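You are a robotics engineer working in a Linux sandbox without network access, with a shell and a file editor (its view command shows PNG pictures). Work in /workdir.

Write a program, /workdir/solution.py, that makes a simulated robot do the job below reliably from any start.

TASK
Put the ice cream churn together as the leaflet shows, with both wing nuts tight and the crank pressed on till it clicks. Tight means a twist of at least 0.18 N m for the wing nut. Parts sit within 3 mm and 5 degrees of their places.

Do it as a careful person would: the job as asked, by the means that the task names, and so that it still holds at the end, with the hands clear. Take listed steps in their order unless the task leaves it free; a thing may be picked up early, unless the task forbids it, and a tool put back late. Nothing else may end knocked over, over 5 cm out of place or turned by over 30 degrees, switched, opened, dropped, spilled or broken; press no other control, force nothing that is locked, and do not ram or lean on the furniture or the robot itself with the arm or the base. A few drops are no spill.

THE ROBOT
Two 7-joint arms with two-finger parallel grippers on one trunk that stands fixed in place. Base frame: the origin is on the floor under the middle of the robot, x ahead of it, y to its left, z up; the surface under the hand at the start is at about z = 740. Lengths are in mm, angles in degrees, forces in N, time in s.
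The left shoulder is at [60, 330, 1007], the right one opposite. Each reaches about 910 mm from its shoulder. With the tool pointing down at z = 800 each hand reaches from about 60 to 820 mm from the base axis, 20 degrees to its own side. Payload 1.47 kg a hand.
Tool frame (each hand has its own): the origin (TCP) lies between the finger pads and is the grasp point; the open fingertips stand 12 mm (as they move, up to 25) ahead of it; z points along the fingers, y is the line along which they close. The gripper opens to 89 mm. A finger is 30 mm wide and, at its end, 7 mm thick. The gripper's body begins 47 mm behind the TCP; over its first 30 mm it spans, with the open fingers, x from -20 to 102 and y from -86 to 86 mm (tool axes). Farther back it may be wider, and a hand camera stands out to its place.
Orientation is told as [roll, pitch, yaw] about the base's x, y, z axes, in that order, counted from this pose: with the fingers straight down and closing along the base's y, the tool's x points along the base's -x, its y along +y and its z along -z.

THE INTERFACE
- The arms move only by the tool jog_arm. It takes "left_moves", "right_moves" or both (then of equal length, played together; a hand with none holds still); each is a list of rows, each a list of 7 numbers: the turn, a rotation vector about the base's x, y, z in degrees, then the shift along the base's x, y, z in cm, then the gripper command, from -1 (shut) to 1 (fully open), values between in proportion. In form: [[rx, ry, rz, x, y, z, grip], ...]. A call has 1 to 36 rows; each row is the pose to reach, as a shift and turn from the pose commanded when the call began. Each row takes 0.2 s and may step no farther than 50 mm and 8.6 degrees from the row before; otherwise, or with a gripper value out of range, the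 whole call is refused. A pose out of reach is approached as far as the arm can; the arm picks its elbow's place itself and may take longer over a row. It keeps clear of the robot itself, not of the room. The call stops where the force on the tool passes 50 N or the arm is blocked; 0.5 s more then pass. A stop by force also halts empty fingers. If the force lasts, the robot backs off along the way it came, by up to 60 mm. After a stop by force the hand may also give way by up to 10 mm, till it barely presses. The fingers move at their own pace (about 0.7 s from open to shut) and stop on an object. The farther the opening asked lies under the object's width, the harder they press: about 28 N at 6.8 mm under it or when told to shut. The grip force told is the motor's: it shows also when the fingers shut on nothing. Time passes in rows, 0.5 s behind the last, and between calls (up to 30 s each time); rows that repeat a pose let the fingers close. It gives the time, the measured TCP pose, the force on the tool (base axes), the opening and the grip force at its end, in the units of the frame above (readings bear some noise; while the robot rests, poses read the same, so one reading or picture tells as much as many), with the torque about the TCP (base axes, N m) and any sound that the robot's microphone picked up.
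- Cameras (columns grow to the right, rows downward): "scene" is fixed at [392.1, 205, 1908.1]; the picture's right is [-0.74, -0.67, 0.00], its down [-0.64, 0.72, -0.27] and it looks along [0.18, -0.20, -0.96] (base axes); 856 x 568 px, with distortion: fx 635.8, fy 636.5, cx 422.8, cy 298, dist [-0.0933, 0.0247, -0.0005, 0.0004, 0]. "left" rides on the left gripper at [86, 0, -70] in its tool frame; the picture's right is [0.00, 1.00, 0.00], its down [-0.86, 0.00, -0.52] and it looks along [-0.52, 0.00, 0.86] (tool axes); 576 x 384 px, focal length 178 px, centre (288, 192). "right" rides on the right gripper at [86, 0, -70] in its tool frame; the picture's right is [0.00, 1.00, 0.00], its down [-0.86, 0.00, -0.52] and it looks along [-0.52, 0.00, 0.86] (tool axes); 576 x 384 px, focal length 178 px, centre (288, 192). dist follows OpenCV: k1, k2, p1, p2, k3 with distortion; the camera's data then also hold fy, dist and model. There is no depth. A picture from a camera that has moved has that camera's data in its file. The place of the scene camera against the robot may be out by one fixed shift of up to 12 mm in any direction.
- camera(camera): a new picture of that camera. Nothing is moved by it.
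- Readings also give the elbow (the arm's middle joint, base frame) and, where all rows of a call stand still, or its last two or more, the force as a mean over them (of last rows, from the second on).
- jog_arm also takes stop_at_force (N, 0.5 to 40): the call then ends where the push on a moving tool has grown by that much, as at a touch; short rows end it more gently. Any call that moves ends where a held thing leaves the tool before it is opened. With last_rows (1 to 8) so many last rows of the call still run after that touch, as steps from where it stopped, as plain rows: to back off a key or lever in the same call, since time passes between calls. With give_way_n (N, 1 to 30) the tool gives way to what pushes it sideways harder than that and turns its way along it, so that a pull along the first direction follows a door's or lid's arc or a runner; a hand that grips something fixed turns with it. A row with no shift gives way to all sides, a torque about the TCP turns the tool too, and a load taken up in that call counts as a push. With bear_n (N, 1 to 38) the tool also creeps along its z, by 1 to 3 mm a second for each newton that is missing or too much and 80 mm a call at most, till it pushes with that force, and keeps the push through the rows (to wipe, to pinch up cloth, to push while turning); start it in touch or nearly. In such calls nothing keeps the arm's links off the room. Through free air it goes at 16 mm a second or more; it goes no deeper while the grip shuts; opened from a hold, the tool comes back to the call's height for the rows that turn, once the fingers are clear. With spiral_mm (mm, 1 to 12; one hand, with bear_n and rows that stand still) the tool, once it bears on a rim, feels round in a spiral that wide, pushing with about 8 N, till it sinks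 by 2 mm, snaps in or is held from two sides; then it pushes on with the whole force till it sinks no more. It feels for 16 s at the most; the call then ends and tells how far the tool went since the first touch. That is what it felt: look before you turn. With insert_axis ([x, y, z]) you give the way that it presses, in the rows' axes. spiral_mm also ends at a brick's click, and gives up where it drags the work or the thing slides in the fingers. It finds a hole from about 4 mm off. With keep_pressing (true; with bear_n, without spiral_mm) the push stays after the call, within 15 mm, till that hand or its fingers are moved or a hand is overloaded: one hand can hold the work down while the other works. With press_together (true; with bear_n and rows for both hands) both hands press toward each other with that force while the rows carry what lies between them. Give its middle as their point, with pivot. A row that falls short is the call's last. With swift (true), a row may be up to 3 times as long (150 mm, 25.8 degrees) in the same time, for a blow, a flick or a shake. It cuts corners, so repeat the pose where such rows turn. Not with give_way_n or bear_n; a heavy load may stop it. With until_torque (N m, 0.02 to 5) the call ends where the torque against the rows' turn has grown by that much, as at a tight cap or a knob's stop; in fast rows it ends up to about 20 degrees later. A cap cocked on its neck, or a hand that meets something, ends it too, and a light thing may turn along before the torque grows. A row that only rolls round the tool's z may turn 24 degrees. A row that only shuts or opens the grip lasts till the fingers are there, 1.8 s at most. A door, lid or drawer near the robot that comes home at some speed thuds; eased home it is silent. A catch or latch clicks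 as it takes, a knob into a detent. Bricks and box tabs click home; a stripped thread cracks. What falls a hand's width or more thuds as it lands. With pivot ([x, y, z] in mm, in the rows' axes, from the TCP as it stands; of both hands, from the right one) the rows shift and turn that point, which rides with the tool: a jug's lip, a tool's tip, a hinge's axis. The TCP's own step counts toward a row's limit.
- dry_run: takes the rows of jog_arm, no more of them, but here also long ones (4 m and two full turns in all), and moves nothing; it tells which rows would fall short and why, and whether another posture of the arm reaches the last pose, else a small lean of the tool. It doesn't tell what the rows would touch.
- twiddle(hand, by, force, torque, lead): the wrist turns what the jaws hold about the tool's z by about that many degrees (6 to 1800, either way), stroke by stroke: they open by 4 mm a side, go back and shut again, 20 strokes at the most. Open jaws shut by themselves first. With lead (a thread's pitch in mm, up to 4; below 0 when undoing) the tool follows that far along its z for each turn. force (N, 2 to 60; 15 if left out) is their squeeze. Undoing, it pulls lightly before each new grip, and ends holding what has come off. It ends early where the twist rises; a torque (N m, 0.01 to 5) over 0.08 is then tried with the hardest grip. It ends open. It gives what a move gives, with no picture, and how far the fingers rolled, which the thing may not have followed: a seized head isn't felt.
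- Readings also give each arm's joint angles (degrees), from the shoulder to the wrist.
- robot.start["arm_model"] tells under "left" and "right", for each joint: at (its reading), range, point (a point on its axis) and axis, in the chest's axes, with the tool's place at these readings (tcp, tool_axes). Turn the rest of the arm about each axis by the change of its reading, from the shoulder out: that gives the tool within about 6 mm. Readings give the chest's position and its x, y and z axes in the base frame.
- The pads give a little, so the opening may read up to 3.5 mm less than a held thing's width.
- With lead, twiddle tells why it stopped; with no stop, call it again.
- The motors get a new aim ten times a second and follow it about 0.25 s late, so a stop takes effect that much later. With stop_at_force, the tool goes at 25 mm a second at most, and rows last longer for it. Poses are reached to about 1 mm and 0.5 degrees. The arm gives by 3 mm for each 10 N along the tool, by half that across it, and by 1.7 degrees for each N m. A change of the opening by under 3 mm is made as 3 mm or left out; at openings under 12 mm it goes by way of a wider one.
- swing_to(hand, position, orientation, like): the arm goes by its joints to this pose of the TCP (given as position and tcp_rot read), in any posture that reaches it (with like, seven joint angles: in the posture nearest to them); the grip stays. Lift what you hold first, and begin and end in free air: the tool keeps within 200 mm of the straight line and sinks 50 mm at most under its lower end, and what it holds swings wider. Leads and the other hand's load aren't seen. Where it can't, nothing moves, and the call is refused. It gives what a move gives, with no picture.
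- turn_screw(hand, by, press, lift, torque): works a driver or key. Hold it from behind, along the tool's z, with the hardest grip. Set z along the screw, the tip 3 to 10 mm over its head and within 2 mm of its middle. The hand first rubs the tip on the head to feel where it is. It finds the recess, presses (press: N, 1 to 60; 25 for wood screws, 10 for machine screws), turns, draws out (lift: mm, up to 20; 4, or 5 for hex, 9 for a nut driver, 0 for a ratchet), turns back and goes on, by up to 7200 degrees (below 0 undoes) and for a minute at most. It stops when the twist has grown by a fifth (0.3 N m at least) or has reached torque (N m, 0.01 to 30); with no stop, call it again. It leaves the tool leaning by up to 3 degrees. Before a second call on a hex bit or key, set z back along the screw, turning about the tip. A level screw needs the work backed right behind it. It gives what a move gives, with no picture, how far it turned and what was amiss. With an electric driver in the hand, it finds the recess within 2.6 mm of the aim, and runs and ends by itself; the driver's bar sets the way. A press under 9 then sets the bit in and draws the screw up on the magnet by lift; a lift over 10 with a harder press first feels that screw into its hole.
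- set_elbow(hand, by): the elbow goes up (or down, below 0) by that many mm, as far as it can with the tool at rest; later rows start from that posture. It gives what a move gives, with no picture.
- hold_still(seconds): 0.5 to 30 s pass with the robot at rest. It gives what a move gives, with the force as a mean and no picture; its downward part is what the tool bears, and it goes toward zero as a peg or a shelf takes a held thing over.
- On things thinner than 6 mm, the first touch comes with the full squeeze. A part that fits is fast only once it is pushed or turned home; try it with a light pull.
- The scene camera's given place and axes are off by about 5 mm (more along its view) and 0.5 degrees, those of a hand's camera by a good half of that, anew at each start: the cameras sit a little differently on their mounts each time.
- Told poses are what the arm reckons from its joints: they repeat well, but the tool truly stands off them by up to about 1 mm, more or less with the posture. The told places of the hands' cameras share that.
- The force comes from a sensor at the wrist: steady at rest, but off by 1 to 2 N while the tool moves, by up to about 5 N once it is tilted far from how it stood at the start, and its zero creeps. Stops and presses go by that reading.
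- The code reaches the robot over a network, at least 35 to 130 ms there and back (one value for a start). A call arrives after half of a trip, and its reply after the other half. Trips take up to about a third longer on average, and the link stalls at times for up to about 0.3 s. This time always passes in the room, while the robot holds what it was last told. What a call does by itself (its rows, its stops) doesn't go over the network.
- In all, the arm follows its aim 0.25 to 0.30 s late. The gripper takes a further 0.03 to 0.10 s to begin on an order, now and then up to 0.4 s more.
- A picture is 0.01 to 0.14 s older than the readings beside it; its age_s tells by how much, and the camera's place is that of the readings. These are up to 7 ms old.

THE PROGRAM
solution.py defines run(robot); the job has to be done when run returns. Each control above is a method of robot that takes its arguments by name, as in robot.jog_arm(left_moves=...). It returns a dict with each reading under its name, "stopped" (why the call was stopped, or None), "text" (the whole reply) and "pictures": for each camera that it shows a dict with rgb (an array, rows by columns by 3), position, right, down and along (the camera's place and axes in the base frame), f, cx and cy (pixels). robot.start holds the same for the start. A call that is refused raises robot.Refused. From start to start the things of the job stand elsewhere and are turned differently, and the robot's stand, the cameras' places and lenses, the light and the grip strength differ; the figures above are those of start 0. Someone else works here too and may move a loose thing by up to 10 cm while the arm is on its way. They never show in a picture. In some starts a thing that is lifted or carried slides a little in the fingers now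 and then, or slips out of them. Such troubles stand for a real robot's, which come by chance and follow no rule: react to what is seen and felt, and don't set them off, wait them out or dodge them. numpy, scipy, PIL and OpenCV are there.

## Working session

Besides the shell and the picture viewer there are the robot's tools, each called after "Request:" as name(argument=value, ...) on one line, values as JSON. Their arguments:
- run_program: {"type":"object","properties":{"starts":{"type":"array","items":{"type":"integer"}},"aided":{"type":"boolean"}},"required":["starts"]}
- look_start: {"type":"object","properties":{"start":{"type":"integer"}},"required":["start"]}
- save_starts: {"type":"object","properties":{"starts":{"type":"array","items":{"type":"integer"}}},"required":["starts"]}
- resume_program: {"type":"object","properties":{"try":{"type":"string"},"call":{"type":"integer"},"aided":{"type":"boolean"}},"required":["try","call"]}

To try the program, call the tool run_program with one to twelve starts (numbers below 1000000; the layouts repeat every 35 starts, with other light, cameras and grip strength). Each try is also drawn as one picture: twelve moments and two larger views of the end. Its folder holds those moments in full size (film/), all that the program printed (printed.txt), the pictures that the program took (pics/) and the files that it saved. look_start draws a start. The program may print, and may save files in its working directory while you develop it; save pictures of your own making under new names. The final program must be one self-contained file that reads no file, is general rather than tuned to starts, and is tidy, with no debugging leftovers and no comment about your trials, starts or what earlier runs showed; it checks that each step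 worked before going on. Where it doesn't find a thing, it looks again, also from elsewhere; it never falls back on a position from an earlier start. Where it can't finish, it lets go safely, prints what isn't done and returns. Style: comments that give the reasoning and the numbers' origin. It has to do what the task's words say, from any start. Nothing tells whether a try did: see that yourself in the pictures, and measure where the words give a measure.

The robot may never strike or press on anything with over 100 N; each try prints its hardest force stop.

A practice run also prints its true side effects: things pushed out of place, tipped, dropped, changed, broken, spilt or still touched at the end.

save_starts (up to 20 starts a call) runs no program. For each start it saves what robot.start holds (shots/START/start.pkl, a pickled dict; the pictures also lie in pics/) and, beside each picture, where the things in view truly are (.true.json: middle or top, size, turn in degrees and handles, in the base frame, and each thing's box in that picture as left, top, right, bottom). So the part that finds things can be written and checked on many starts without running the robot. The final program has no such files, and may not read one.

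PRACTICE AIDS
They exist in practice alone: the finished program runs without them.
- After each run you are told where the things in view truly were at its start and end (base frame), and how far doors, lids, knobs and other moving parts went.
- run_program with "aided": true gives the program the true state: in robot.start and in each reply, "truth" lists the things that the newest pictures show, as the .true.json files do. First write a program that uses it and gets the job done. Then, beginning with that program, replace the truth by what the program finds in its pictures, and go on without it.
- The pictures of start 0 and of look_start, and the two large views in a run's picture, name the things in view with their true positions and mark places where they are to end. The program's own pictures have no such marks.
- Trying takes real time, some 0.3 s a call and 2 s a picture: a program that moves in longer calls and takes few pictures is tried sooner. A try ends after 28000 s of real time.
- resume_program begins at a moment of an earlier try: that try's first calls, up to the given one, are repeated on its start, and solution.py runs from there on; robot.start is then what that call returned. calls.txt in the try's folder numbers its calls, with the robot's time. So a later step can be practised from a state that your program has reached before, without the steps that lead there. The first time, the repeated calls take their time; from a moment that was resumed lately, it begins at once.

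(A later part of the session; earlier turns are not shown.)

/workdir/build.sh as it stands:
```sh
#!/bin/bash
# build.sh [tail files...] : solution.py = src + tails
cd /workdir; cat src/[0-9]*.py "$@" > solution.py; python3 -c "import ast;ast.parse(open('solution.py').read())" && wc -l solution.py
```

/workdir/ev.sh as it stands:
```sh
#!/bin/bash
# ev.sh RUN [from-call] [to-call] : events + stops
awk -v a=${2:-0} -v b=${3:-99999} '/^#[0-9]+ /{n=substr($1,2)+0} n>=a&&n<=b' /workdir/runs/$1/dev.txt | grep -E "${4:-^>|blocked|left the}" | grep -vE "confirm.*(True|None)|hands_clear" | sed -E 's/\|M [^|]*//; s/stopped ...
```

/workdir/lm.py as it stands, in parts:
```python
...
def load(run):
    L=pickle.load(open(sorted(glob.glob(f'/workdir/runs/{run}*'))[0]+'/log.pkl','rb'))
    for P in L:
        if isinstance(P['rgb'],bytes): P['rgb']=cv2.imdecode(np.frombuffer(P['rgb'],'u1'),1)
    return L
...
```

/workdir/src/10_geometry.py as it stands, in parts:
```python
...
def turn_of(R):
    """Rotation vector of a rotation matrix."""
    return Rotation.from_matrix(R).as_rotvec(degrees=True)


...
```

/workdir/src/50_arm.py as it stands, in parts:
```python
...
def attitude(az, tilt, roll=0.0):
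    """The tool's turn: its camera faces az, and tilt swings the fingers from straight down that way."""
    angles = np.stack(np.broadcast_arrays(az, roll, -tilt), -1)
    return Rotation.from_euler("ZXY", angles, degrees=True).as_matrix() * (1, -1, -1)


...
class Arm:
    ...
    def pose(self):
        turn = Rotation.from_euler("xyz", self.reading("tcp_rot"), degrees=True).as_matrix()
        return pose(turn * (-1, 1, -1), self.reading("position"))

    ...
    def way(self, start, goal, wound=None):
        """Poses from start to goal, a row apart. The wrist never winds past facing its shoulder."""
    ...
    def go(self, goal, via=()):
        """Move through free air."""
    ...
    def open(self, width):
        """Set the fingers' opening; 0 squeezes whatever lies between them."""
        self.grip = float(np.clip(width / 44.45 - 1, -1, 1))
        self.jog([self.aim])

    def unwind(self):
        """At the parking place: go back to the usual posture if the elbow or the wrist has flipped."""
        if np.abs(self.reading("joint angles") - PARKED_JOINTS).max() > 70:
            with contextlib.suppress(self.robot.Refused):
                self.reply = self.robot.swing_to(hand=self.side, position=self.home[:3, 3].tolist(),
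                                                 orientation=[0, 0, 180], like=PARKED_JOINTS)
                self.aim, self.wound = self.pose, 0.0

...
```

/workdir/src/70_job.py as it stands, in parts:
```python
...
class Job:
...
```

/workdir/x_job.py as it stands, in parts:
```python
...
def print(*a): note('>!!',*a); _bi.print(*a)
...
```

```bash
cd /workdir && W=215 ./ev.sh 022_start7 170 215 . | grep -v pic | head -50; echo ....; W=215 ./ev.sh 022_start7 318 350 . | grep -v ' pic' | head -36;  grep -n 'confirm pail' runs/022_start7/dev.txt | sed -n '18,30p' | cut -c1-150
```

```text
#170 348 r 3 |p 666.4 -430.0 805.8|a -123.1 0.1 -0.2|F 0.1 -0.1 0.1|o 34.0|J -28 41 23 90 -19 54 125|  
#171 353 r 22 |p 635.7 -264.2 916.9|a -22.7 65.0 0.1|F -0.4 -0.4 0.3|o 34.0|J -3 11 18 130 -117 41 139|  
#172 356 r 11 |p 631.8 -247.6 947.3|a 5.8 84.3 -0.2|F -0.5 -0.3 0.4|o 34.0|J -8 7 18 140 -176 51 175|  {'right hand out of reach, approached as far as the arm can': 'row 7 (row 7: joint 5, 7 at its end (1 is at the 
#173 356 r 3 |p 632.3 -239.7 948.4|a 6.3 84.9 0.1|F -0.5 -0.2 0.3|o 34.0|J -8 8 18 140 -175 52 175|  {'right hand out of reach, approached as far as the arm can': 'row 1 (row 1: joint 5, 7 at its end (1 is at the sh
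#174 361 r 22 |p 650.2 -382.8 833.7|a -92.3 21.1 -0.1|F 0.4 0.2 -0.3|o 34.0|J -13 35 18 94 -37 60 116|  
#175 364 r 9 |p 665.7 -431.2 795.1|a -125.3 -0.0 -0.1|F 0.1 -0.2 0.3|o 34.0|J -24 41 19 90 -16 52 125|  
> check_hold Rnut pinch moved 0.2 -0.0 -0.9 turn 0.2 3.1 -0.1 agree 0.67 err -0.5 0.3 0.5 t90 y-35 
#177 365 r 2 |p 664.4 -431.1 778.6|a -125.4 -3.2 -0.1|F 0.1 0.3 0.4|o 34.0|J -26 42 20 93 -14 47 123|  
#178 368 r 11 {'stop_at_force': 3}|p 665.0 -431.3 765.6|a -125.3 -3.1 -0.1|F 0.1 0.2 0.8|o 34.0|J -26 43 19 93 -14 46 123|  9 (right hand): FORCE;  
#179 369 r 1 |p 665.0 -431.3 765.5|a -125.4 -3.1 -0.1|F -0.1 0.2 0.4|o 51.4|J -26 43 19 93 -14 46 123|  
#180 370 r 3 |p 664.5 -431.8 811.1|a -125.4 -3.1 -0.2|F 0.0 0.3 0.3|o 51.4|J -26 38 20 92 -12 51 122|  
>!! Rnut: the arm fell short
#181 371 r 1 |p 664.5 -431.6 810.8|a -125.4 -3.0 -0.3|F 0.0 0.0 0.3|o 69.6|J -26 38 20 92 -12 51 122|  
#182 372 r 3 |p 663.5 -432.6 855.8|a -125.4 -3.1 -0.3|F 0.2 0.0 0.2|o 69.6|J -27 34 20 90 -10 56 121|  
#183 377 r 20 |p 299.7 -479.3 1049.4|a -0.1 0.1 -0.1|F 0.1 0.0 0.4|o 69.6|J -39 -39 5 137 3 82 -36|  
> advance ===== Rnut #183
#184 380 r 12 |p 585.6 -495.1 939.3|a -9.5 20.0 -0.3|F 0.0 0.0 0.2|o 69.6|J -35 5 17 123 2 32 -10|  
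#186 382 r 8 |p 610.9 -337.4 939.9|a -9.4 20.0 -0.1|F 0.0 -0.1 0.2|o 69.6|J -22 5 23 122 -10 33 17|  
> find Rnut False max0.63 last0.22 w12  [2s]
> next_move Rnut r M c3.7 az-128 t-0>az45 t90 px0 d6.4 w34 
#188 386 r 1 |p 610.9 -337.5 939.9|a -9.4 20.0 -0.1|F 0.1 0.0 0.2|o 49.6|J -22 5 23 122 -10 33 17|  
#189 391 r 21 |p 666.8 -431.7 798.8|a -127.6 0.3 -0.1|F 0.3 -0.2 0.4|o 49.6|J -14 39 6 90 -5 51 121|  
#191 392 r 2 |p 667.0 -431.0 798.9|a -131.0 0.2 -0.1|F 0.0 0.1 0.3|o 49.6|J -14 39 6 90 -5 51 124|  
#192 397 r 21 {'stop_at_force': 4}|p 666.7 -431.1 763.3|a -131.0 0.2 -0.1|F 0.0 0.1 1.1|o 49.6|J -13 43 5 90 -5 47 124|  21 (right hand): FORCE;  
#193 398 r 2 |p 666.6 -431.2 765.3|a -131.0 0.2 -0.1|F -0.1 0.1 0.5|o 49.6|J -13 42 5 90 -5 48 124|  
#194 400 r 1 |p 666.6 -431.2 765.3|a -131.0 0.3 -0.1|F 0.0 0.0 0.7|o 34.0|J -13 42 5 90 -5 48 124|  
#195 401 r 3 |p 666.4 -431.2 805.1|a -131.0 0.3 -0.1|F 0.2 0.1 0.3|o 34.0|J -13 38 5 90 -4 52 124|  
#196 406 r 22 |p 643.3 -295.6 896.4|a -22.5 55.6 0.2|F 0.0 -0.2 0.3|o 34.0|J 11 13 -5 125 -112 25 132|  
#197 412 r 15 |p 641.9 -210.5 952.2|a 44.9 90.2 0.3|F -0.4 -0.2 0.4|o 34.0|J -72 100 82 110 -159 -7 57|  
> check_hold Rnut pinch moved 0.3 0.2 -0.8 turn -0.0 1.1 -0.9 agree 0.43 err -0.4 -0.3 1.3 t4 y118 
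#199 413 r 2 |p 642.1 -208.7 952.7|a 44.3 89.2 0.8|F -0.4 -0.1 0.4|o 34.0|J -72 99 82 111 -158 -5 58|  
#200 414 r 3 |p 642.1 -209.1 915.0|a 44.4 89.2 0.9|F -0.3 0.1 0.4|o 34.0|J -72 104 80 109 -160 -7 54|  
> check_hold Rnut pinch moved 0.9 0.2 -1.1 turn -0.1 1.9 -0.5 agree 0.48 err -1.7 -1.9 2.9 t4 y118 
#202 416 r 2 |p 641.3 -208.3 914.4|a 44.3 87.4 1.7|F -0.5 0.0 0.4|o 34.0|J -72 102 79 110 -159 -6 55|  
#203 417 r 2 |p 641.5 -209.0 908.7|a 44.3 87.3 1.8|F -0.5 -1.5 -0.7|o 33.3|J -72 103 79 109 -159 -6 55|  
#204 418 r 5 {'stop_at_force': 2.5}|p 641.5 -209.0 908.7|a 44.3 87.4 1.7|F 0.0 -0.9 0.5|o 33.3|J -72 103 79 109 -159 -6 54|  3 (right hand): FORCE;  
#205 419 r 2 |p 641.5 -207.0 911.2|a 44.4 86.7 1.5|F -0.1 1.8 -11.3|o 32.9|J -72 101 79 110 -158 -6 55|  
#206 420 r 2 |p 641.4 -207.3 911.0|a 44.5 86.8 1.6|F -0.5 2.3 -11.8|o 32.9|J -72 101 79 110 -158 -6 55|  
#207 421 r 22 |p 637.8 -241.9 949.0|a 39.1 84.6 1.4|F -0.2 -0.2 0.6|o 0.0|J -78 96 81 117 -149 0 51|  3 (right hand): the held thing left the tool; the commanded pose is now the measured one 
>!! Rnut: it slipped out of the fingers
#208 422 r 1 |p 638.1 -242.5 948.8|a 39.1 84.6 1.4|F -0.4 0.0 0.8|o 18.1|J -78 96 81 117 -149 1 51|  
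#209 423 r 3 |p 613.7 -261.3 982.2|a 39.0 84.6 1.4|F -0.5 0.0 0.6|o 18.1|J -84 90 83 122 -145 -1 52|  
#210 429 r 19 |p 299.3 -480.0 1050.3|a 0.2 0.3 -0.0|F 0.0 0.0 0.5|o 18.1|J -139 64 139 134 -37 101 12|  
#211 432 r swing_to0 {'position': [300.0, -480.0, 1050.0], 'orientation': [0, 0, 180], 'like': [-32, -39, 0, 137, 0, 82, -32]}|p 299.5 -480.2 1049.8|a 0.1 0.1 0.2|F -0.2 0.2 0.4|o 18.1|J -32 -39 0 137 0 82 -32|  
> advance ===== Rnut #211
> look_for ===== Rnut #211
#212 436 r 13 |p 595.0 -321.8 1000.4|a 9.2 19.7 -0.1|F -0.2 0.0 0.5|o 18.1|J -19 -2 19 120 5 42 -13|  
#214 438 r 8 |p 569.3 -164.5 999.8|a 9.2 19.7 -0.1|F 0.1 0.1 0.5|o 18.1|J -10 -2 29 120 -4 42 12|  
> misfit Rnut 0.47 local (-0.6 0.9 -1.1) yaw154 lean0.7 err -0.0 0.3 -0.5 t0 y63 
> find_on_churn Rnut True mounted True 
....
#318 693 l 1 |p 541.5 21.1 769.4|a 46.3 -24.8 -0.2|F -0.1 0.9 -0.3|o 34.0|J 13 41 14 95 18 55 59|  
#319 694 l 3 |p 542.0 21.2 809.8|a 46.2 -24.8 -0.2|F -0.3 0.9 -0.4|o 34.0|J 13 37 14 94 18 59 61|  
#320 699 l 22 |p 617.3 38.8 935.1|a -39.3 54.6 -0.1|F -0.5 1.0 -0.7|o 34.0|J 10 21 6 125 -47 -24 29|  
#321 702 l 11 |p 649.2 12.0 943.5|a -76.0 88.2 0.1|F -0.6 0.8 -0.8|o 34.0|J -2 65 13 71 -86 -68 41|  
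> check_hold Lnut pinch moved -1.8 -0.1 1.6 turn 0.1 6.8 0.2 agree 0.72 err -0.1 -0.4 0.3 t5 y14 
#323 704 l 2 |p 649.5 13.1 943.6|a -76.0 81.3 -0.2|F -0.6 1.1 -0.7|o 34.0|J -0 61 10 72 -90 -65 47|  
#324 704 l 2 |p 649.7 13.1 909.3|a -75.9 81.4 -0.1|F -0.5 1.0 -0.5|o 34.0|J -0 66 10 71 -89 -65 44|  
> check_hold Lnut pinch moved 0.3 0.0 -0.4 turn 0.0 0.9 0.2 agree 0.72 err 0.4 0.6 0.9 t2 y14 
#326 706 l 2 |p 649.5 12.9 909.4|a -76.0 80.7 -0.3|F -0.8 0.8 -0.5|o 34.0|J 0 65 10 71 -90 -64 45|  
#327 707 l 2 |p 649.6 12.9 904.4|a -76.0 80.7 -0.3|F -0.6 0.9 -0.6|o 34.0|J 0 66 10 70 -89 -64 44|  
#328 708 l 5 {'stop_at_force': 2.5}|p 649.7 13.0 904.3|a -76.0 80.7 -0.3|F -0.4 1.0 0.0|o 34.0|J 0 66 10 70 -89 -64 44|  3 (left hand): FORCE;  
#329 709 l 2 |p 649.3 12.7 909.2|a -75.9 80.7 -0.3|F -0.7 0.8 -0.8|o 34.0|J 0 65 10 71 -89 -64 45|  
> check_hold Lnut pinch moved 0.3 0.1 -0.5 turn 0.1 0.1 -0.0 agree 0.73 err -0.1 0.5 1.9 t3 y14 
#331 710 l 2 |p 649.3 11.8 908.4|a -76.0 80.3 -0.2|F -0.3 0.9 -0.7|o 34.0|J 0 65 9 71 -90 -64 45|  
#332 712 l 2 |p 649.2 11.9 904.5|a -76.0 80.4 -0.1|F -1.0 1.0 1.2|o 34.0|J 0 66 9 71 -89 -64 44|  
#333 713 l 5 {'stop_at_force': 2.5}|p 649.2 11.9 904.5|a -76.0 80.3 -0.1|F -0.4 0.8 0.9|o 34.0|J 0 65 9 71 -89 -64 44|  3 (left hand): FORCE;  
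#334 714 l 2 |p 649.1 11.8 908.0|a -75.9 80.2 -0.2|F -0.8 1.0 -0.5|o 34.0|J 0 65 9 71 -90 -64 45|  
> check_hold Lnut pinch moved 0.2 0.1 -0.2 turn 0.1 0.0 -0.1 agree 0.71 err -0.4 0.7 1.7 t3 y14 
#336 715 l 2 |p 650.3 11.5 908.2|a -75.9 80.0 -0.6|F -0.5 1.0 -0.5|o 34.0|J 0 65 9 70 -90 -64 46|  
#337 716 l 2 |p 650.6 11.5 904.3|a -75.9 80.1 -0.5|F -0.7 1.2 0.9|o 34.0|J 0 66 9 70 -90 -64 46|  
#338 717 l 5 {'stop_at_force': 2.5}|p 650.7 11.5 904.3|a -76.0 80.1 -0.5|F 0.2 0.6 0.9|o 34.0|J 0 66 9 70 -90 -64 46|  2 (left hand): FORCE;  
#339 718 l 2 |p 650.5 11.7 908.0|a -75.8 80.0 -0.6|F -1.0 1.1 -1.0|o 34.0|J 1 65 9 70 -90 -64 46|  
> check_hold Lnut pinch moved 0.1 0.0 -0.1 turn 0.1 0.1 0.0 agree 0.73 err -1.1 0.7 1.8 t3 y14 
#341 720 l 2 |p 651.4 13.9 908.5|a -76.4 80.3 -0.1|F -0.9 1.3 -0.8|o 34.0|J 0 66 9 69 -90 -65 46|  
#342 720 l 2 |p 651.1 13.7 904.0|a -76.5 80.3 -0.1|F -1.8 1.3 1.3|o 34.0|J 0 66 9 68 -90 -65 46|  
#343 722 l 5 {'stop_at_force': 2.5}|p 651.1 13.7 903.9|a -76.5 80.5 0.0|F -0.7 0.7 0.5|o 34.0|J 0 67 9 68 -90 -65 46|  3 (left hand): FORCE;  
#344 723 l 2 |p 651.0 13.8 908.6|a -76.5 80.3 -0.4|F -0.6 1.0 -0.6|o 34.0|J 0 66 9 68 -90 -65 47|  
> check_hold Lnut pinch moved -0.2 -0.1 0.2 turn 0.1 -0.2 0.3 agree 0.71 err -0.7 0.6 1.2 t3 y14 
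#346 724 l 2 |p 649.2 14.0 908.4|a -76.5 80.0 -0.9|F -0.6 0.9 -0.5|o 34.0|J 0 65 9 69 -90 -65 47|  
#347 725 l 2 |p 649.3 14.1 904.5|a -76.5 80.1 -0.8|F -1.0 1.4 0.8|o 34.0|J 0 66 9 69 -90 -65 46|  
#348 726 l 5 {'stop_at_force': 2.5}|p 649.3 14.1 904.5|a -76.5 80.1 -0.8|F -0.1 0.9 0.3|o 34.0|J 0 66 9 69 -90 -65 46|  2 (left hand): FORCE;  
#349 727 l 2 |p 649.1 14.2 908.5|a -76.5 80.0 -0.9|F -0.8 1.2 -0.9|o 34.0|J 0 65 9 69 -90 -65 47|  
> check_hold Lnut pinch moved 0.0 0.1 0.0 turn 0.0 0.2 -0.2 agree 0.69 err -0.6 1.0 1.1 t4 y14 
315:> confirm pail True max0.52 last0.52 d 0.8 0.7 -0.0 err 0.5 0.2 0.1 t0 y-90 
320:> confirm pail True max0.54 last0.54 d -0.6 -0.2 0.2 err -0.1 0.1 0.3 t0 y-90 
339:> confirm pail True max0.78 last0.78 d -1.5 -6.4 -0.2 err -0.6 -0.3 0.1 t0 y-90 
346:> confirm pail True max0.69 last0.69 d -0.0 -0.3 -0.1 err -0.7 -0.6 0.0 t0 y-90 
421:> confirm pail None max-1.00 last-1.00 d 0.0 0.0 0.0 err -0.7 0.4 0.0 t0 y-91 
448:> confirm pail None max-1.00 last-1.00 d 0.0 0.0 0.0 err -0.7 0.4 0.0 t0 y-91 
465:> confirm pail True max0.60 last0.60 d 0.6 -0.3 -0.1 err -0.0 0.1 -0.0 t0 y-91 
470:> confirm pail True max0.70 last0.70 d -0.2 0.1 -0.0 err -0.2 0.2 -0.0 t0 y-91 
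477:> confirm pail True max0.70 last0.70 d -0.0 -0.0 0.0 err -0.2 0.2 -0.0 t0 y-91 
484:> confirm pail True max0.71 last0.71 d 0.1 0.5 0.1 err -0.1 0.7 0.1 t0 y-91 
491:> confirm pail True max0.73 last0.71 d -0.1 -0.3 -0.2 err -0.2 0.3 -0.1 t0 y-91 
498:> confirm pail True max0.72 last0.71 d 0.1 -0.1 0.0 err -0.1 0.3 -0.0 t0 y-91 
505:> confirm pail True max0.71 last0.71 d 0.0 0.1 0.1 err -0.1 0.4 0.0 t0 y-91 
```

```bash
cd /workdir && W=170 ./ev.sh 022_start24 120 9999 '^>' | grep -v 'find Rnut False\|find Lnut False\|check_hold' | head -50; grep -n 'confirm pail' runs/022_start24/dev.txt | awk -F'err' '{print $2, substr($1,1,5)}' | awk '{print $5,$6}' | tr '\n' ' '; echo;  W=170 ./ev.sh 022_start7 1078 1103 . | cut -c1-130 | grep -v '^#.* pic'
```

```text
> advance ===== Rnut #132
> next_move Rnut l M c7.7 az115 t-15>az-16 t75 px-0 d2.7 w34 
>!! Rnut: the arm fell short
> advance ===== Rnut #160
> next_move Rnut l M c7.4 az113 t-15>az14 t75 px-0 d2.6 w34 
>!! Rnut: the fingers did not close on it
> advance ===== Rnut #178
> confirm Rnut False max0.22 last0.22 d 0.0 0.0 0.0 err -3.1 -14.8 1.0 t113 y172 
> look_for ===== Rnut #182
> find Rnut True max0.62 last0.25 w250 (736.0 -15.4 750.5) yaw173 lean113.0 err -0.8 -1.2 0.1 t113 y172 [3s]
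> next_move Rnut r lean90@623,-142 c8.0 az81 t25>az21 t48 px-10 d2.2 w34 
> advance ===== Rnut #205
> find Rnut True max0.67 last0.23 w12 (627.1 -140.7 750.5) yaw111 lean113.0 err -0.3 -0.9 0.1 t113 y110 [2s]
> next_move Rnut r lean90@464,188 c4.2 az21 t-5>az21 t18 px-3 d2.5 w34 
> advance ===== Rnut #224
> next_move Rnut r M c3.3 az17 t-0>az29 t90 px0 d6.4 w34 
>!! Rnut: it slipped out of the fingers
> advance ===== Rnut #253
> look_for ===== Rnut #253
> misfit Rnut 0.51 local (-0.9 -0.2 -1.2) yaw86 lean0.2 err -0.1 -1.0 -0.8 t0 y177 
> find_on_churn Rnut True mounted True 
> tighten ===== Rnut #257
> advance ===== Lnut #333
> next_move Lnut l M c5.3 az-124 t-10>az-14 t80 px-3 d3.2 w34 
>!! Lnut: the arm fell short
> advance ===== Lnut #363
> find Lnut True max0.70 last0.30 w12 (463.1 -5.1 747.0) yaw-35 lean90.0 err -0.2 -1.3 0.0 t90 y-35 [2s]
> next_move Lnut l M c14.3 az-125 t-25>az-46 t65 px10 d4.9 w34 
> confirm pail False max0.08 last0.08 d 0.0 0.0 0.0 err -25.8 41.1 0.1 t0 y-62 
> find pail True max0.80 last0.57 w130 (591.5 9.6 739.9) yaw-62 lean0.0 err -1.5 1.6 -0.1 t0 y-62 [3s]
>!! Lnut: it slipped out of the fingers
> advance ===== Lnut #388
> look_for ===== Lnut #388
> misfit Lnut 0.43 local (0.4 -0.5 -1.1) yaw170 lean0.3 err -0.4 -0.7 -0.5 t0 y108 
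> find_on_churn Lnut True mounted True 
> tighten ===== Lnut #392
> advance ===== crank #468
> find crank False max0.73 last0.17 w12  [2s]
> next_move crank r lean0@526,-143 c4.2 az64 t60>az4 t-30 px-10 d13.0 w24 
> advance ===== crank #488
> find crank False max0.77 last0.00 w12  [2s]
> next_move crank r M c2.0 az4 t5>az27 t5 px3 d7.0 w24 
> misfit crank 0.65 local (1.7 0.4 -1.4) yaw1 lean0.7 err 0.8 -2.5 -1.0 t0 y-62 
> find_on_churn crank True mounted True 
>!! The churn is put together.
y-90 32:> y-90 53:> y-90 58:> y-90 76:> y-90 96:> y-90 101:> y-90 115:> y-90 134:> y-90 139:> y-90 154:> y-90 172:> y-90 177:> y-90 191:> y-90 202:> y-91 216:> y-91 225:> y-91 263:> y-91 291:> y-91 300:> y-91 306:> y-91 334:> y-91 365:> y-91 385:> y-91 390:> y-89 406:> y-89 413:> y-89 492:> y-89 511:> y-62 534:> y-62 553:> y-62 559:> y-62 574:> y-62 582:> y-63 663:> y-63 688:> y-63 703:> y-63 708:> 
#1079 1899 r 8 |p 522.4 -58.4 1020.2|a 22.1 19.9 -0.3|F 1.0 0.7 0.4|o 30.0|J -55 -20 79 117 24 49 -8|  
> advance ===== crank #1080
#1081 1902 r 12 |p 750.3 -212.0 939.7|a 16.4 19.8 -0.2|F 1.0 0.9 0.4|o 30.0|J -135 -45 127 80 47 55 -31|  
#1083 1905 r 8 |p 705.1 -58.1 939.6|a 16.4 19.8 -0.2|F 1.0 0.7 0.6|o 30.0|J -119 -46 125 80 43 54 -16|  
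> confirm pail False max0.34 last0.34 d 0.0 0.0 0.0 err -0.7 0.5 0.1 t0 y-92 
> find crank False max0.64 last0.00 w12  [2s]
> look_for ===== pail #1084
#1085 1910 r 9 |p 580.8 -207.1 999.5|a 21.7 20.1 -0.3|F 1.0 0.9 0.4|o 30.0|J -69 -11 78 120 21 44 -24|  
#1087 1912 r 8 |p 521.8 -58.5 999.6|a 21.7 20.1 -0.4|F 0.8 0.8 0.5|o 30.0|J -58 -23 82 119 28 46 -10|  
> find pail True max0.80 last0.55 w250 (616.3 -106.7 740.0) yaw-92 lean0.0 err -0.7 0.3 0.0 t0 y-92 [3s]
#1089 1919 r 12 |p 750.3 -212.9 939.6|a 16.5 20.0 -0.2|F 0.7 0.9 0.4|o 30.0|J -134 -46 126 80 48 56 -32|  
#1091 1921 r 8 |p 704.8 -59.0 939.5|a 16.3 20.0 -0.2|F 0.9 0.8 0.3|o 30.0|J -119 -46 124 81 44 54 -16|  
> confirm pail False max0.33 last0.33 d 0.0 0.0 0.0 err -0.7 0.3 0.0 t0 y-92 
> find crank False max0.62 last0.00 w12  
> look_for ===== pail #1092
#1093 1926 r 9 |p 580.6 -207.3 999.3|a 21.8 20.1 -0.3|F 0.7 0.9 0.3|o 30.0|J -71 -13 80 120 24 45 -26|  
#1095 1928 r 8 |p 521.9 -58.6 999.9|a 21.8 20.1 -0.3|F 0.9 1.0 0.3|o 30.0|J -58 -24 82 119 31 47 -12|  
> find pail True max0.81 last0.29 w250 (616.2 -106.8 740.1) yaw-92 lean0.0 err -0.8 0.2 0.1 t0 y-92 
#1097 1933 r 12 |p 749.6 -212.9 939.5|a 16.3 20.0 -0.3|F 0.9 0.9 0.2|o 30.0|J -134 -46 125 80 49 56 -32|  
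#1099 1935 r 8 |p 704.6 -59.4 940.1|a 16.3 20.0 -0.3|F 0.8 1.0 0.4|o 30.0|J -118 -47 123 81 45 54 -17|  
> confirm pail False max0.33 last0.33 d 0.0 0.0 0.0 err -0.8 0.2 0.1 t0 y-92 
> find crank False max0.64 last0.00 w12  
>!! crank: it is not where it seemed to be
#1101 1939 r 1 |p 704.6 -59.5 940.1|a 16.3 20.0 -0.3|F 0.7 1.1 0.4|o 48.1|J -118 -47 123 81 45 54 -17|  
#1102 1940 r 3 |p 697.6 -61.3 984.2|a 16.3 20.0 -0.3|F 0.7 1.1 0.5|o 48.1|J -116 -44 120 79 43 59 -15|  
#1103 1945 r 20 |p 299.4 -480.2 1049.8|a 0.2 -0.0 -0.3|F 1.0 1.0 0.3|o 48.1|J -62 -43 21 137 14 84 -48|  
> advance ===== crank #1103
> look_for ===== pail #1103
```

```bash
cd /workdir && W=230 ./ev.sh 022_start24 343 388 . | grep -v '^#.* pic' | cut -c1-200 | sed -E 's/out of reach, approached as far as the arm can//' | head -60
```

```text
#343 759 l 26 {'stop_at_force': 4}|p 453.3 -23.3 765.0|a -124.2 -10.1 -0.2|F -0.3 1.3 1.2|o 50.2|J 36 30 9 112 -22 42 -63|  26 (left hand): FORCE;  
#344 760 l 2 |p 453.1 -23.7 767.0|a -124.2 -10.1 -0.2|F 0.2 0.6 0.3|o 50.2|J 36 30 9 112 -22 43 -63|  
#345 761 l 1 |p 453.1 -23.7 767.0|a -124.2 -10.1 -0.2|F 0.3 0.6 0.3|o 34.0|J 36 30 9 112 -22 43 -63|  
#346 762 l 3 |p 453.2 -22.7 807.2|a -124.1 -10.1 -0.3|F 0.2 0.8 0.3|o 34.0|J 36 25 10 112 -20 48 -65|  
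#347 768 l 22 |p 486.8 175.7 931.2|a -35.7 62.5 0.2|F 0.4 0.9 0.2|o 34.0|J 13 -15 4 153 137 25 -148|  
#348 771 l 8 |p 546.6 150.7 960.5|a -14.3 80.0 0.2|F 0.8 0.5 0.1|o 34.0|J -59 -64 89 148 176 38 -111|  
> check_hold Lnut pinch moved 0.1 0.0 -0.3 turn 0.1 1.0 0.1 agree 0.73 err -1.1 -0.2 -0.8 t0 y76 
#350 772 l 2 |p 547.1 151.5 960.6|a -14.8 78.9 0.3|F 0.8 0.5 0.0|o 34.0|J -59 -63 88 148 173 38 -111|  
#351 774 l 3 |p 547.4 151.9 937.9|a -14.7 79.0 0.3|F 0.7 0.5 0.0|o 34.0|J -60 -75 94 148 175 41 -100|  {'left hand ': "row 2 (row 2: the arm would meet th
#352 774 l 2 |p 547.5 151.5 937.1|a -14.8 79.0 0.3|F 0.8 0.5 0.1|o 34.0|J -60 -76 94 148 176 41 -100|  {'left hand ': "row 1 (row 1: the arm would meet th
#353 777 l 22 |p 485.6 175.4 909.6|a -36.3 61.4 -0.0|F 0.4 0.6 0.2|o 34.0|J -62 -69 80 162 139 72 -100|  {'left hand ': "row 8 (row 8: the arm would meet 
#354 782 l 22 |p 452.7 -23.9 796.8|a -124.4 -11.2 0.2|F 0.0 0.6 0.2|o 34.0|J -71 -89 87 106 79 87 -122|  
> check_hold Lnut pinch moved 0.2 -0.0 -0.4 turn 0.0 0.7 0.1 agree 0.71 err -0.3 -0.5 0.4 t91 y-34 
#356 783 l 2 |p 452.9 -23.8 781.6|a -124.4 -11.8 -0.0|F 0.2 0.7 0.2|o 34.0|J -70 -90 88 106 80 85 -121|  
#357 786 l 11 {'stop_at_force': 3}|p 453.3 -23.7 767.2|a -124.4 -11.8 -0.0|F 0.4 0.7 0.8|o 34.0|J -70 -92 90 106 82 85 -121|  10 (left hand): FORCE;  
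#358 787 l 1 |p 453.3 -23.7 767.2|a -124.4 -11.8 -0.0|F 0.4 0.7 0.4|o 52.1|J -70 -92 90 106 82 85 -121|  
#359 788 l 3 |p 451.1 -27.4 812.7|a -124.3 -11.7 0.1|F 0.4 0.7 0.2|o 52.1|J -70 -88 86 106 77 88 -121|  
>!! Lnut: the arm fell short
#360 789 l 1 |p 451.1 -27.4 812.5|a -124.3 -11.7 0.1|F 0.2 0.6 0.2|o 70.0|J -70 -88 86 106 77 88 -121|  
#361 790 l 3 |p 448.0 -30.6 857.1|a -124.3 -11.7 0.1|F 0.3 0.6 0.3|o 70.0|J -71 -86 81 104 73 91 -120|  
#362 796 l 22 |p 299.3 479.8 1050.1|a 0.0 -0.1 -0.2|F 0.1 0.7 0.3|o 70.0|J -110 -67 42 133 40 104 -80|  
#363 798 l swing_to0 {'position': [300.0, 480.0, 1050.0], 'orientation': [0, 0, 180], 'like': [-32, -39, 0, 137, 0, 82, -32]}|p 299.6 480.1 1049.5|a 0.0 -0.0 -0.2|F 0.6 0.6 0.5|o 70.0|J -32 -39 0 137 
> advance ===== Lnut #363
#364 802 r 15 |p 453.7 -121.0 939.8|a 38.4 20.2 0.1|F -0.2 0.0 0.2|o 22.1|J 10 -15 17 144 16 32 -24|  
#366 804 r 8 |p 354.4 4.2 940.3|a 38.7 20.2 0.0|F 0.1 0.1 0.3|o 22.1|J 15 -18 35 144 12 32 2|  
> find Lnut True max0.70 last0.30 w12 (463.1 -5.1 747.0) yaw-35 lean90.0 err -0.2 -1.3 0.0 t90 y-35 [2s]
> next_move Lnut l M c14.3 az-125 t-25>az-46 t65 px10 d4.9 w34 
#368 808 l 1 |p 299.9 480.0 1049.9|a -0.0 0.1 -0.2|F 0.5 0.8 0.6|o 50.2|J -32 -39 0 137 0 82 -32|  
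#369 813 r 18 |p 299.6 -480.3 1050.0|a 0.4 0.2 0.0|F -0.1 0.3 0.3|o 22.1|J -12 -41 -14 137 -9 83 -22|  
#370 818 l 22 |p 455.5 -17.0 901.6|a -124.7 -24.9 0.2|F 0.5 0.8 0.5|o 50.2|J 15 25 42 103 -42 73 -51|  
#372 819 l 2 |p 455.9 -15.9 901.7|a -124.7 -24.9 0.2|F 0.4 0.5 0.5|o 50.2|J 15 25 42 103 -42 73 -51|  
#373 827 l 36 {'stop_at_force': 4}|p 455.9 -16.5 766.8|a -124.7 -24.9 0.1|F -0.1 1.1 1.3|o 50.2|J 19 39 36 106 -54 63 -40|  36 (left hand): FORCE;  
#374 828 l 2 |p 456.0 -15.5 768.9|a -124.7 -24.9 0.2|F 0.3 1.0 0.5|o 50.2|J 18 38 36 106 -54 62 -40|  
#375 829 l 1 |p 456.0 -15.7 769.0|a -124.7 -24.9 0.2|F 0.4 0.9 0.7|o 33.7|J 18 38 36 106 -54 62 -40|  
#376 831 l 3 |p 455.8 -15.7 809.3|a -124.7 -24.9 0.2|F 0.0 0.8 -0.1|o 33.7|J 17 34 38 106 -50 65 -43|  
#377 836 l 22 |p 507.7 187.9 932.8|a -56.8 52.7 0.2|F 0.5 0.6 -0.1|o 33.7|J -14 -10 19 145 86 41 -120|  
#378 838 l 5 |p 550.5 162.8 951.8|a -46.1 64.7 0.0|F 0.6 0.7 0.0|o 33.7|J -11 -5 21 142 115 37 -136|  
> check_hold Lnut pinch moved 0.4 -0.0 -0.2 turn -0.3 0.3 -0.6 agree 0.75 err -0.2 -0.1 -1.2 t1 y61 
> confirm pail False max0.08 last0.08 d 0.0 0.0 0.0 err -25.8 41.1 0.1 t0 y-62 
> find pail True max0.80 last0.57 w130 (591.5 9.6 739.9) yaw-62 lean0.0 err -1.5 1.6 -0.1 t0 y-62 [3s]
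#380 844 l 5 |p 525.8 103.5 952.4|a -19.3 64.7 0.6|F 0.7 0.9 0.2|o 33.7|J -54 -59 86 143 145 29 -92|  
#381 845 l 3 |p 525.9 104.4 914.3|a -19.2 64.6 0.6|F 0.8 1.3 0.3|o 33.7|J -57 -63 92 144 153 33 -94|  
> check_hold Lnut pinch moved 0.2 0.0 -0.3 turn -0.1 0.0 -0.2 agree 0.79 err -0.5 0.2 -0.4 t0 y88 
#383 846 l 2 |p 525.6 103.2 914.4|a -19.2 64.7 0.6|F 0.6 1.0 0.3|o 33.7|J -57 -63 92 144 153 33 -94|  
#384 847 l 2 |p 525.6 103.3 909.3|a -19.2 64.7 0.6|F 0.4 0.8 0.1|o 33.7|J -57 -64 93 144 154 33 -94|  
#385 849 l 5 {'stop_at_force': 2.5}|p 525.1 102.8 905.8|a -19.7 64.5 -0.3|F 1.0 1.7 1.5|o 28.1|J -58 -63 94 144 154 34 -94|  4 (left hand): FORCE;  
>!! Lnut: it slipped out of the fingers
#386 850 l 1 |p 524.9 102.5 905.7|a -19.2 64.5 0.6|F 0.6 1.0 0.5|o 46.5|J -57 -64 94 144 155 33 -94|  
#387 851 l 3 |p 503.1 111.1 943.9|a -19.2 64.4 0.6|F 0.8 0.6 0.5|o 46.5|J -49 -60 85 148 147 30 -92|  
#388 855 l 16 |p 299.5 480.1 1049.8|a -0.6 0.1 1.2|F 0.2 0.7 -0.2|o 46.5|J -56 -42 17 137 11 83 -45|  
> advance ===== Lnut #388
> look_for ===== Lnut #388
```

```bash
cd /workdir && grep -E '^#(3[3-8][0-9]) pic' runs/022_start24/dev.txt | tr '\n' ';'; python3 - <<'E'
import pickle
L=pickle.load(open('/workdir/runs/022_start24/log.pkl','rb'))
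for i,P in enumerate(L):
    if 330<P['call']<390:
        print(i,P['call'],[(t['name'][:6],t['centre'],t['yaw']) for t in P['truth'] if t['name'] in('ice cream pail','gear bridge')])
E
ls runs/022_start24; cat runs/022_start24/printed.txt | tail -5
```

```text
#335 pic 63 right ;#337 pic 64 right ;#341 pic 65 left ;#349 pic 66 left ;#355 pic 67 left ;#365 pic 68 right ;#367 pic 69 right ;#371 pic 70 left ;#379 pic 71 left ;#382 pic 72 left ;63 335 [('gear b', [569.0, 48.0, 898.0], 91.0), ('ice cr', [568.0, 49.0, 816.0], -89.0)]
64 337 [('gear b', [569.0, 48.0, 898.0], 91.0), ('ice cr', [568.0, 49.0, 816.0], -89.0)]
65 341 [('gear b', [569.0, 48.0, 898.0], 91.0), ('ice cr', [568.0, 49.0, 816.0], -89.0)]
66 349 [('gear b', [569.0, 48.0, 898.0], 91.0), ('ice cr', [568.0, 49.0, 816.0], -89.0)]
67 355 [('gear b', [594.0, 8.0, 898.0], 118.0), ('ice cr', [593.0, 8.0, 816.0], -62.0)]
68 365 [('gear b', [594.0, 8.0, 898.0], 118.0), ('ice cr', [593.0, 8.0, 816.0], -62.0)]
69 367 [('gear b', [594.0, 8.0, 898.0], 118.0), ('ice cr', [593.0, 8.0, 816.0], -62.0)]
70 371 [('gear b', [594.0, 8.0, 898.0], 118.0), ('ice cr', [593.0, 8.0, 816.0], -62.0)]
71 379 [('gear b', [594.0, 8.0, 898.0], 118.0), ('ice cr', [593.0, 8.0, 816.0], -62.0)]
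72 382 [('gear b', [594.0, 8.0, 898.0], 118.0), ('ice cr', [593.0, 8.0, 816.0], -62.0)]
calls.txt
dev.txt
film
film.png
log.pkl
pics
printed.txt
solution.py
right wing nut: the fingers did not close on it
right wing nut: it slipped out of the fingers
left wing nut: the arm fell short
left wing nut: it slipped out of the fingers
The churn is put together.
```

```bash
cd /workdir && grep -rl "dry" runs/*/dev.txt runs/*/printed.txt runs/*/calls.txt 2>/dev/null | head; grep -h "dry" runs/*/printed.txt runs/*/dev.txt 2>/dev/null | cut -c1-600 | head -8; cat t10.py; cat lib.py; cat lm.py
```

```text
runs/003_start0/calls.txt
runs/016_start2/calls.txt
# planner on all layouts, synthetic surroundings
from t8 import *
import json,glob,os
def truth(s):
    T=[]
    for f in glob.glob(f'shots/{s}/**/*.true.json',recursive=True):
        U=json.load(open(f)); U=U if isinstance(U,list) else U.get('things',U)
        for t in U:
            if not any(t['name']==u['name'] and length(np.subtract(t['centre'],u['centre']))<10 for u in T): T.append(t)
    return T
if not os.path.exists('v/bare.npy'):
    room,_=setup(46); np.save('v/bare.npy',~room.surroundings())
BARE=np.load('v/bare.npy')
def synth(s):
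    T=truth(s); room=Room(); used=[]; T.sort(key=lambda t:t['centre'][1])
    tin={'wafer tin':(60,560),'toffee tin':(60,-560),'sprinkle crock':(280,-345),'cone tin':(270,-520)}
    if not any(t['name']=='ice cream pail' for t in T):
        for t in T:
            if t['name'] in tin: T.append(dict(name='ice cream pail',centre=[*np.subtract(t['centre'][:2],tin[t['name']]),816],yaw=-90,tilt=0)); break
    if not any(t['name']=='ice cream pail' for t in T):
        t=min([t for t in T if t['name'] not in SHAPES and t['centre'][1]>400],key=lambda t:t['centre'][0],default=None)
        u=min([t for t in T if t['name'] not in SHAPES and t['centre'][1]<-400],key=lambda t:t['centre'][0],default=None)
        c=np.subtract(t['centre'][:2],(60,560)) if t and t['centre'][0]<800 else np.subtract(u['centre'][:2],(60,-560)) if u and u['centre'][0]<800 else None
        if c is None: return None,None
        T.append(dict(name='ice cream pail',centre=[*c,816],yaw=-90,tilt=0))
    for p in room.things:
        for t in T:
            if SHAPES.get(t['name']) is p.shape and t not in used and p.pose is None: room.place(p,true_pose(t)); used.append(t)
    d=np.rint((room.pail.pose[:2,3]-(605,-100))/CELL).astype(int); room.bare=np.roll(BARE,d,(0,1))
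    return room,[Arm(R,s) for s in('left','right')]
def one(s):
    cv2.setNumThreads(1)
    room,arms=synth(s); out=[]; tot=time.time()
    if room is None: return f'{s} no pail'
    for p in room.parts:
        if p.pose is None: out.append('?'+p.name[:5]); continue
        seq=[]
        for k in range(4):
            m=Planner(room,arms,p).next_move(p.pose); seq.append(m)
            if not m and k<2:
                room.place(room.pail,shifted(room.pail.pose,(-40,0,0))); continue
            if not m: break
            p.pose=m.target
            if m.mounts: break
        if None in seq or max(m.cost for m in seq)>LIM or len(seq)>(3 if p.name=='crank' else 2 if p.shape is NUT else 1): out.append(f'{p.name[:5]}: '+' ; '.join(map(desc,seq)))
        room.join(p,room.pail.pose@p.seat)
    return f'{s} {room.pail.pose[:2,3].round()} {time.time()-tot:.0f}s '+'\n      '.join(out)
LIM=7.5
if __name__=='__main__':
    for r in Pool(2).imap(one,[int(a) for a in sys.argv[1:]] or range(35)): print(r)
# dev: load the source pieces into one namespace
import glob,warnings; warnings.simplefilter('ignore')
for f in sorted(glob.glob('/workdir/src/[0-9]*.py')): exec(compile(open(f).read(),f,'exec'))
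np.set_printoptions(precision=2,suppress=True,linewidth=200)
from lm import load,tile
def views_of(L):
    V=[View(P,np.array(P['read'][P['cam']+'_position']),P['read'][P['cam']+'_opening']) if P['cam']!='scene' else None for P in L]
    return V
def draw(v,items,crop=None,sc=2,covers=()):
    im=cv2.resize((255*(v.rgb/255.)**.7).astype('u1'),None,fx=sc,fy=sc,interpolation=cv2.INTER_CUBIC)
    for S,T in items:
        X,_=outline_in(v,S,T,covers)
        if len(X):
            for u in (v.project(apply(T,X))+.5)*sc-.5: cv2.circle(im,tuple(int(round(a)) for a in u),0 if sc<3 else 1,(0,255,0),-1)
    if isinstance(crop,int):
        c=np.clip(v.project(apply(items[0][1],items[0][0].middle)),crop,v.size-crop); crop=(*(c-crop),*(c+crop))
    return im if crop is None else im[int(crop[1]*sc):int(crop[3]*sc),int(crop[0]*sc):int(crop[2]*sc)]
SHAPES={'cream can':CAN,'dasher':DASHER,'can lid':LID,'gear bridge':BRIDGE,'wing nut':NUT,'crank':CRANK,'ice cream pail':PAIL}
def true_pose(t):
    S=SHAPES[t['name']]; R=spin(z=t['yaw'])@spin(x=90 if t['tilt']>80 else 0)
    return pose(R,np.array(t['centre'])-R@S.middle)
def survey_of(run,n=3):
    L=load(run); V=views_of(L)
    for h in ('left','right'):
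        ix=[i for i,P in enumerate(L) if P['cam']==h][:n]
        calibrate([[V[i] for i in ix]],[],(14,10,6,4,2,1.5)); M=V[ix[0]].mount
        for v,P in zip(V,L):
            if P['cam']==h: v.set_mount(M)
        c=table_colour([V[i] for i in ix])
        for v,P in zip(V,L):
            if P['cam']==h: v.table_colour=c; v.side=h
    T=[]
    for P in L:
        for t in P['truth'] or []:
            if not any(t['name']==u['name'] and length(np.subtract(t['centre'],u['centre']))<10 for u in T): T.append(t)
    return L,V,T
S020=(41,43,45,46,47,48,49,50,51,52,53,54)
def job_views(run):
    """views of a job run with mounts calibrated on the fingers + truth-posed things"""
    L,V,T=survey_of(run); things=[]
    for t in T[:]:
        pass
    T0=[]
    for P in L[:6]:
        for t in P['truth'] or []:
            if t['name'] in SHAPES and not any(t['name']==u['name'] and length(np.subtract(t['centre'],u['centre']))<10 for u in T0): T0.append(t)
    for t in T0:
        p=Part(t['name'],SHAPES[t['name']],0,[],[]); p.pose=true_pose(t); things.append(p)
    calibrate([V[:3],V[3:6]],things,(4,3,2,1.5))
    for v in V[6:]: v.set_mount(V[0 if v.side=='left' else 3].mount)
    return L,V,things
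import pickle,sys,glob,cv2,numpy as np
def load(run):
    L=pickle.load(open(sorted(glob.glob(f'/workdir/runs/{run}*'))[0]+'/log.pkl','rb'))
    for P in L:
        if isinstance(P['rgb'],bytes): P['rgb']=cv2.imdecode(np.frombuffer(P['rgb'],'u1'),1)
    return L
def tile(ims,cols,out='/workdir/v/m.png'):
    H=max(i.shape[0] for i in ims);W=max(i.shape[1] for i in ims)
    ims=[np.pad(i,((0,H-i.shape[0]),(0,W-i.shape[1]),(0,0))) for i in ims]
    while len(ims)%cols: ims.append(np.zeros_like(ims[0]))
    cv2.imwrite(out,np.vstack([np.hstack(ims[i:i+cols]) for i in range(0,len(ims),cols)])[...,::-1])
if __name__=='__main__':
    L=load(sys.argv[1]); cols=int(sys.argv[2]); sc=float(sys.argv[3]); c=None if sys.argv[4]=='-' else list(map(int,sys.argv[4].split(',')))
    ims=[]
    for n in sys.argv[5:]:
        im=L[int(n)]['rgb']
        if c: im=im[c[1]:c[3],c[0]:c[2]]
        im=cv2.resize(np.ascontiguousarray(im),None,fx=sc,fy=sc,interpolation=cv2.INTER_CUBIC if sc>1 else cv2.INTER_AREA)
        cv2.putText(im,n,(3,14),0,0.5,(255,255,0),1); ims.append(im)
    tile(ims,cols)
```

```bash
cd /workdir && cat > x_dry.py <<'E'
def run(robot):
    import time
    job=Job(robot)
    for arm in job.arms: arm.go(arm.home); arm.unwind()
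    arm=job.arms[1]
    def dry(poses,tag):
        rows=[[*turn_of(T[:3,:3]@arm.aim[:3,:3].T).tolist(),*((T[:3,3]-arm.aim[:3,3])/10).tolist(),1] for T in poses]
        t=time.time()
        try: r=robot.dry_run(right_moves=rows); print(tag,len(rows),round(time.time()-t,1),{k:str(v)[:700] for k,v in r.items() if k!='pictures' and (k!='text' or tag=='far')})
        except robot.Refused as e: print(tag,'REFUSED',e)
    a=pose(attitude(-127,0),(666,-431,805)); b=pose(attitude(15,90),(635,-230,947))
    dry([pose(attitude(0,0),(500,-300,900))],'ok')
    dry([pose(attitude(0,0),(500,-300,900)),pose(attitude(0,0),(900,-300,900)),pose(attitude(0,0),(920,-300,900))],'far')
    w=arm.way(arm.aim,a)+arm.way(a,b)
    dry(w[1::2]+[b],'nut')
    dry(w[5::6]+[b],'nutlong')
    dry([a,b],'nut2')
E
./build.sh x_dry.py
```

```text
1635 solution.py
```

Request:
run_program(starts=[7], aided=true)

```text
start 7: the program ran to its end; ended at 13 s after 9 calls; force stops 0; side effects: none; picture: runs/023_start7/film.png
truly, at the start (base frame, mm): cream can middle [538.0, 189.0, 792.0], turned -35.0 degrees; dasher middle [452.0, -100.0, 809.0], turned 64.0 degrees; can lid middle [758.0, 152.0, 752.0], turned -8.0 degrees; gear bridge middle [695.0, -318.0, 761.0], turned 179.0 degrees; wing nut middle [667.0, -428.0, 747.0], turned -34.0 degrees; wing nut middle [531.0, -114.0, 747.0], turned 58.0 degrees; crank middle [796.0, -117.0, 752.0], turned -95.0 degrees; ice cream pail middle [655.0, -100.0, 816.0], turned -90.0 degrees
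truly, at the end (base frame, mm): cream can middle [538.0, 189.0, 792.0], turned -35.0 degrees; dasher middle [452.0, -100.0, 809.0], turned 64.0 degrees; can lid middle [758.0, 152.0, 752.0], turned -8.0 degrees; gear bridge middle [695.0, -318.0, 761.0], turned 179.0 degrees; wing nut middle [667.0, -428.0, 747.0], turned -34.0 degrees; wing nut middle [531.0, -114.0, 747.0], turned 58.0 degrees; crank middle [796.0, -117.0, 752.0], turned -95.0 degrees
 'foot_top_z': [740.0, 782.0]}, {'name': 'wing nut', 'centre': [667.0, -428.0, 747.0], 'size': [34.0, 14.0, 22.0], 'yaw': -34.0, 'tilt': 90, 'foot_top_z': [740.0, 754.0]}, {'n"}
nut 24 0.8 {'stopped': 'None', 'every row is in reach': '', 'truth': "[{'name': 'cream can', 'centre': [538.0, 189.0, 792.0], 'size': [72.0, 72.0, 105.0], 'yaw': -35.0, 'tilt': 0, 'foot_top_z': [740.0, 845.0]}, {'name': 'dasher', 'centre': [452.0, -100.0, 809.0], 'size': [62.0, 62.0, 138.0], 'yaw': 64.0, 'tilt': 0, 'foot_top_z': [740.0, 878.0]}, {'name': 'can lid', 'centre': [758.0, 152.0, 752.0], 'size': [82.0, 82.0, 25.0], 'yaw': -8.0, 'tilt': 0, 'foot_top_z': [740.0, 765.0]}, {'name': 'gear bridge', 'centre': [695.0, -318.0, 761.0], 'size': [224.0, 54.0, 42.0], 'yaw': 179.0, 'tilt': 0, 'foot_top_z': [740.0, 782.0]}, {'name': 'wing nut', 'centre': [667.0, -428.0, 747.0], 'size': [34.0, 14.0, 22.0], 'yaw': -34.0, 'tilt': 90, 'foot_top_z': [740.0, 754.0]}, {'n"}
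nutlong 8 0.7 {'stopped': 'None', 'every row is in reach': '', 'truth': "[{'name': 'cream can', 'centre': [538.0, 189.0, 792.0], 'size': [72.0, 72.0, 105.0], 'yaw': -35.0, 'tilt': 0, 'foot_top_z': [740.0, 845.0]}, {'name': 'dasher', 'centre': [452.0, -100.0, 809.0], 'size': [62.0, 62.0, 138.0], 'yaw': 64.0, 'tilt': 0, 'foot_top_z': [740.0, 878.0]}, {'name': 'can lid', 'centre': [758.0, 152.0, 752.0], 'size': [82.0, 82.0, 25.0], 'yaw': -8.0, 'tilt': 0, 'foot_top_z': [740.0, 765.0]}, {'name': 'gear bridge', 'centre': [695.0, -318.0, 761.0], 'size': [224.0, 54.0, 42.0], 'yaw': 179.0, 'tilt': 0, 'foot_top_z': [740.0, 782.0]}, {'name': 'wing nut', 'centre': [667.0, -428.0, 747.0], 'size': [34.0, 14.0, 22.0], 'yaw': -34.0, 'tilt': 90, 'foot_top_z': [740.0, 754.0]}, {'n"}
nut2 2 0.1 {'stopped': 'None', 'every row is in reach': '', 'truth': "[{'name': 'cream can', 'centre': [538.0, 189.0, 792.0], 'size': [72.0, 72.0, 105.0], 'yaw': -35.0, 'tilt': 0, 'foot_top_z': [740.0, 845.0]}, {'name': 'dasher', 'centre': [452.0, -100.0, 809.0], 'size': [62.0, 62.0, 138.0], 'yaw': 64.0, 'tilt': 0, 'foot_top_z': [740.0, 878.0]}, {'name': 'can lid', 'centre': [758.0, 152.0, 752.0], 'size': [82.0, 82.0, 25.0], 'yaw': -8.0, 'tilt': 0, 'foot_top_z': [740.0, 765.0]}, {'name': 'gear bridge', 'centre': [695.0, -318.0, 761.0], 'size': [224.0, 54.0, 42.0], 'yaw': 179.0, 'tilt': 0, 'foot_top_z': [740.0, 782.0]}, {'name': 'wing nut', 'centre': [667.0, -428.0, 747.0], 'size': [34.0, 14.0, 22.0], 'yaw': -34.0, 'tilt': 90, 'foot_top_z': [740.0, 754.0]}, {'n"}
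```

```bash
cd /workdir && sed -E "s/'truth': \"[^\"]*\"//" runs/023_start7/printed.txt | cut -c1-1100; ./build.sh devtail.py x_job.py
```

```text
ok 1 0.1 {'stopped': 'None', 'every row is in reach': '', }
far 3 0.5 {'stopped': 'None', 'text': 'right hand would fall short: row 2, 3 (row 2: the arm is stretched; short by 132.0 mm and 0.0 degrees; no clear posture reaches the last pose from here)', 'right hand would fall short': 'row 2, 3 (row 2: the arm is stretched; short by 132.0 mm and 0.0 degrees; no clear posture reaches the last pose from here)', }
nut 24 0.8 {'stopped': 'None', 'every row is in reach': '', }
nutlong 8 0.7 {'stopped': 'None', 'every row is in reach': '', }
nut2 2 0.1 {'stopped': 'None', 'every row is in reach': '', }
1693 solution.py
```

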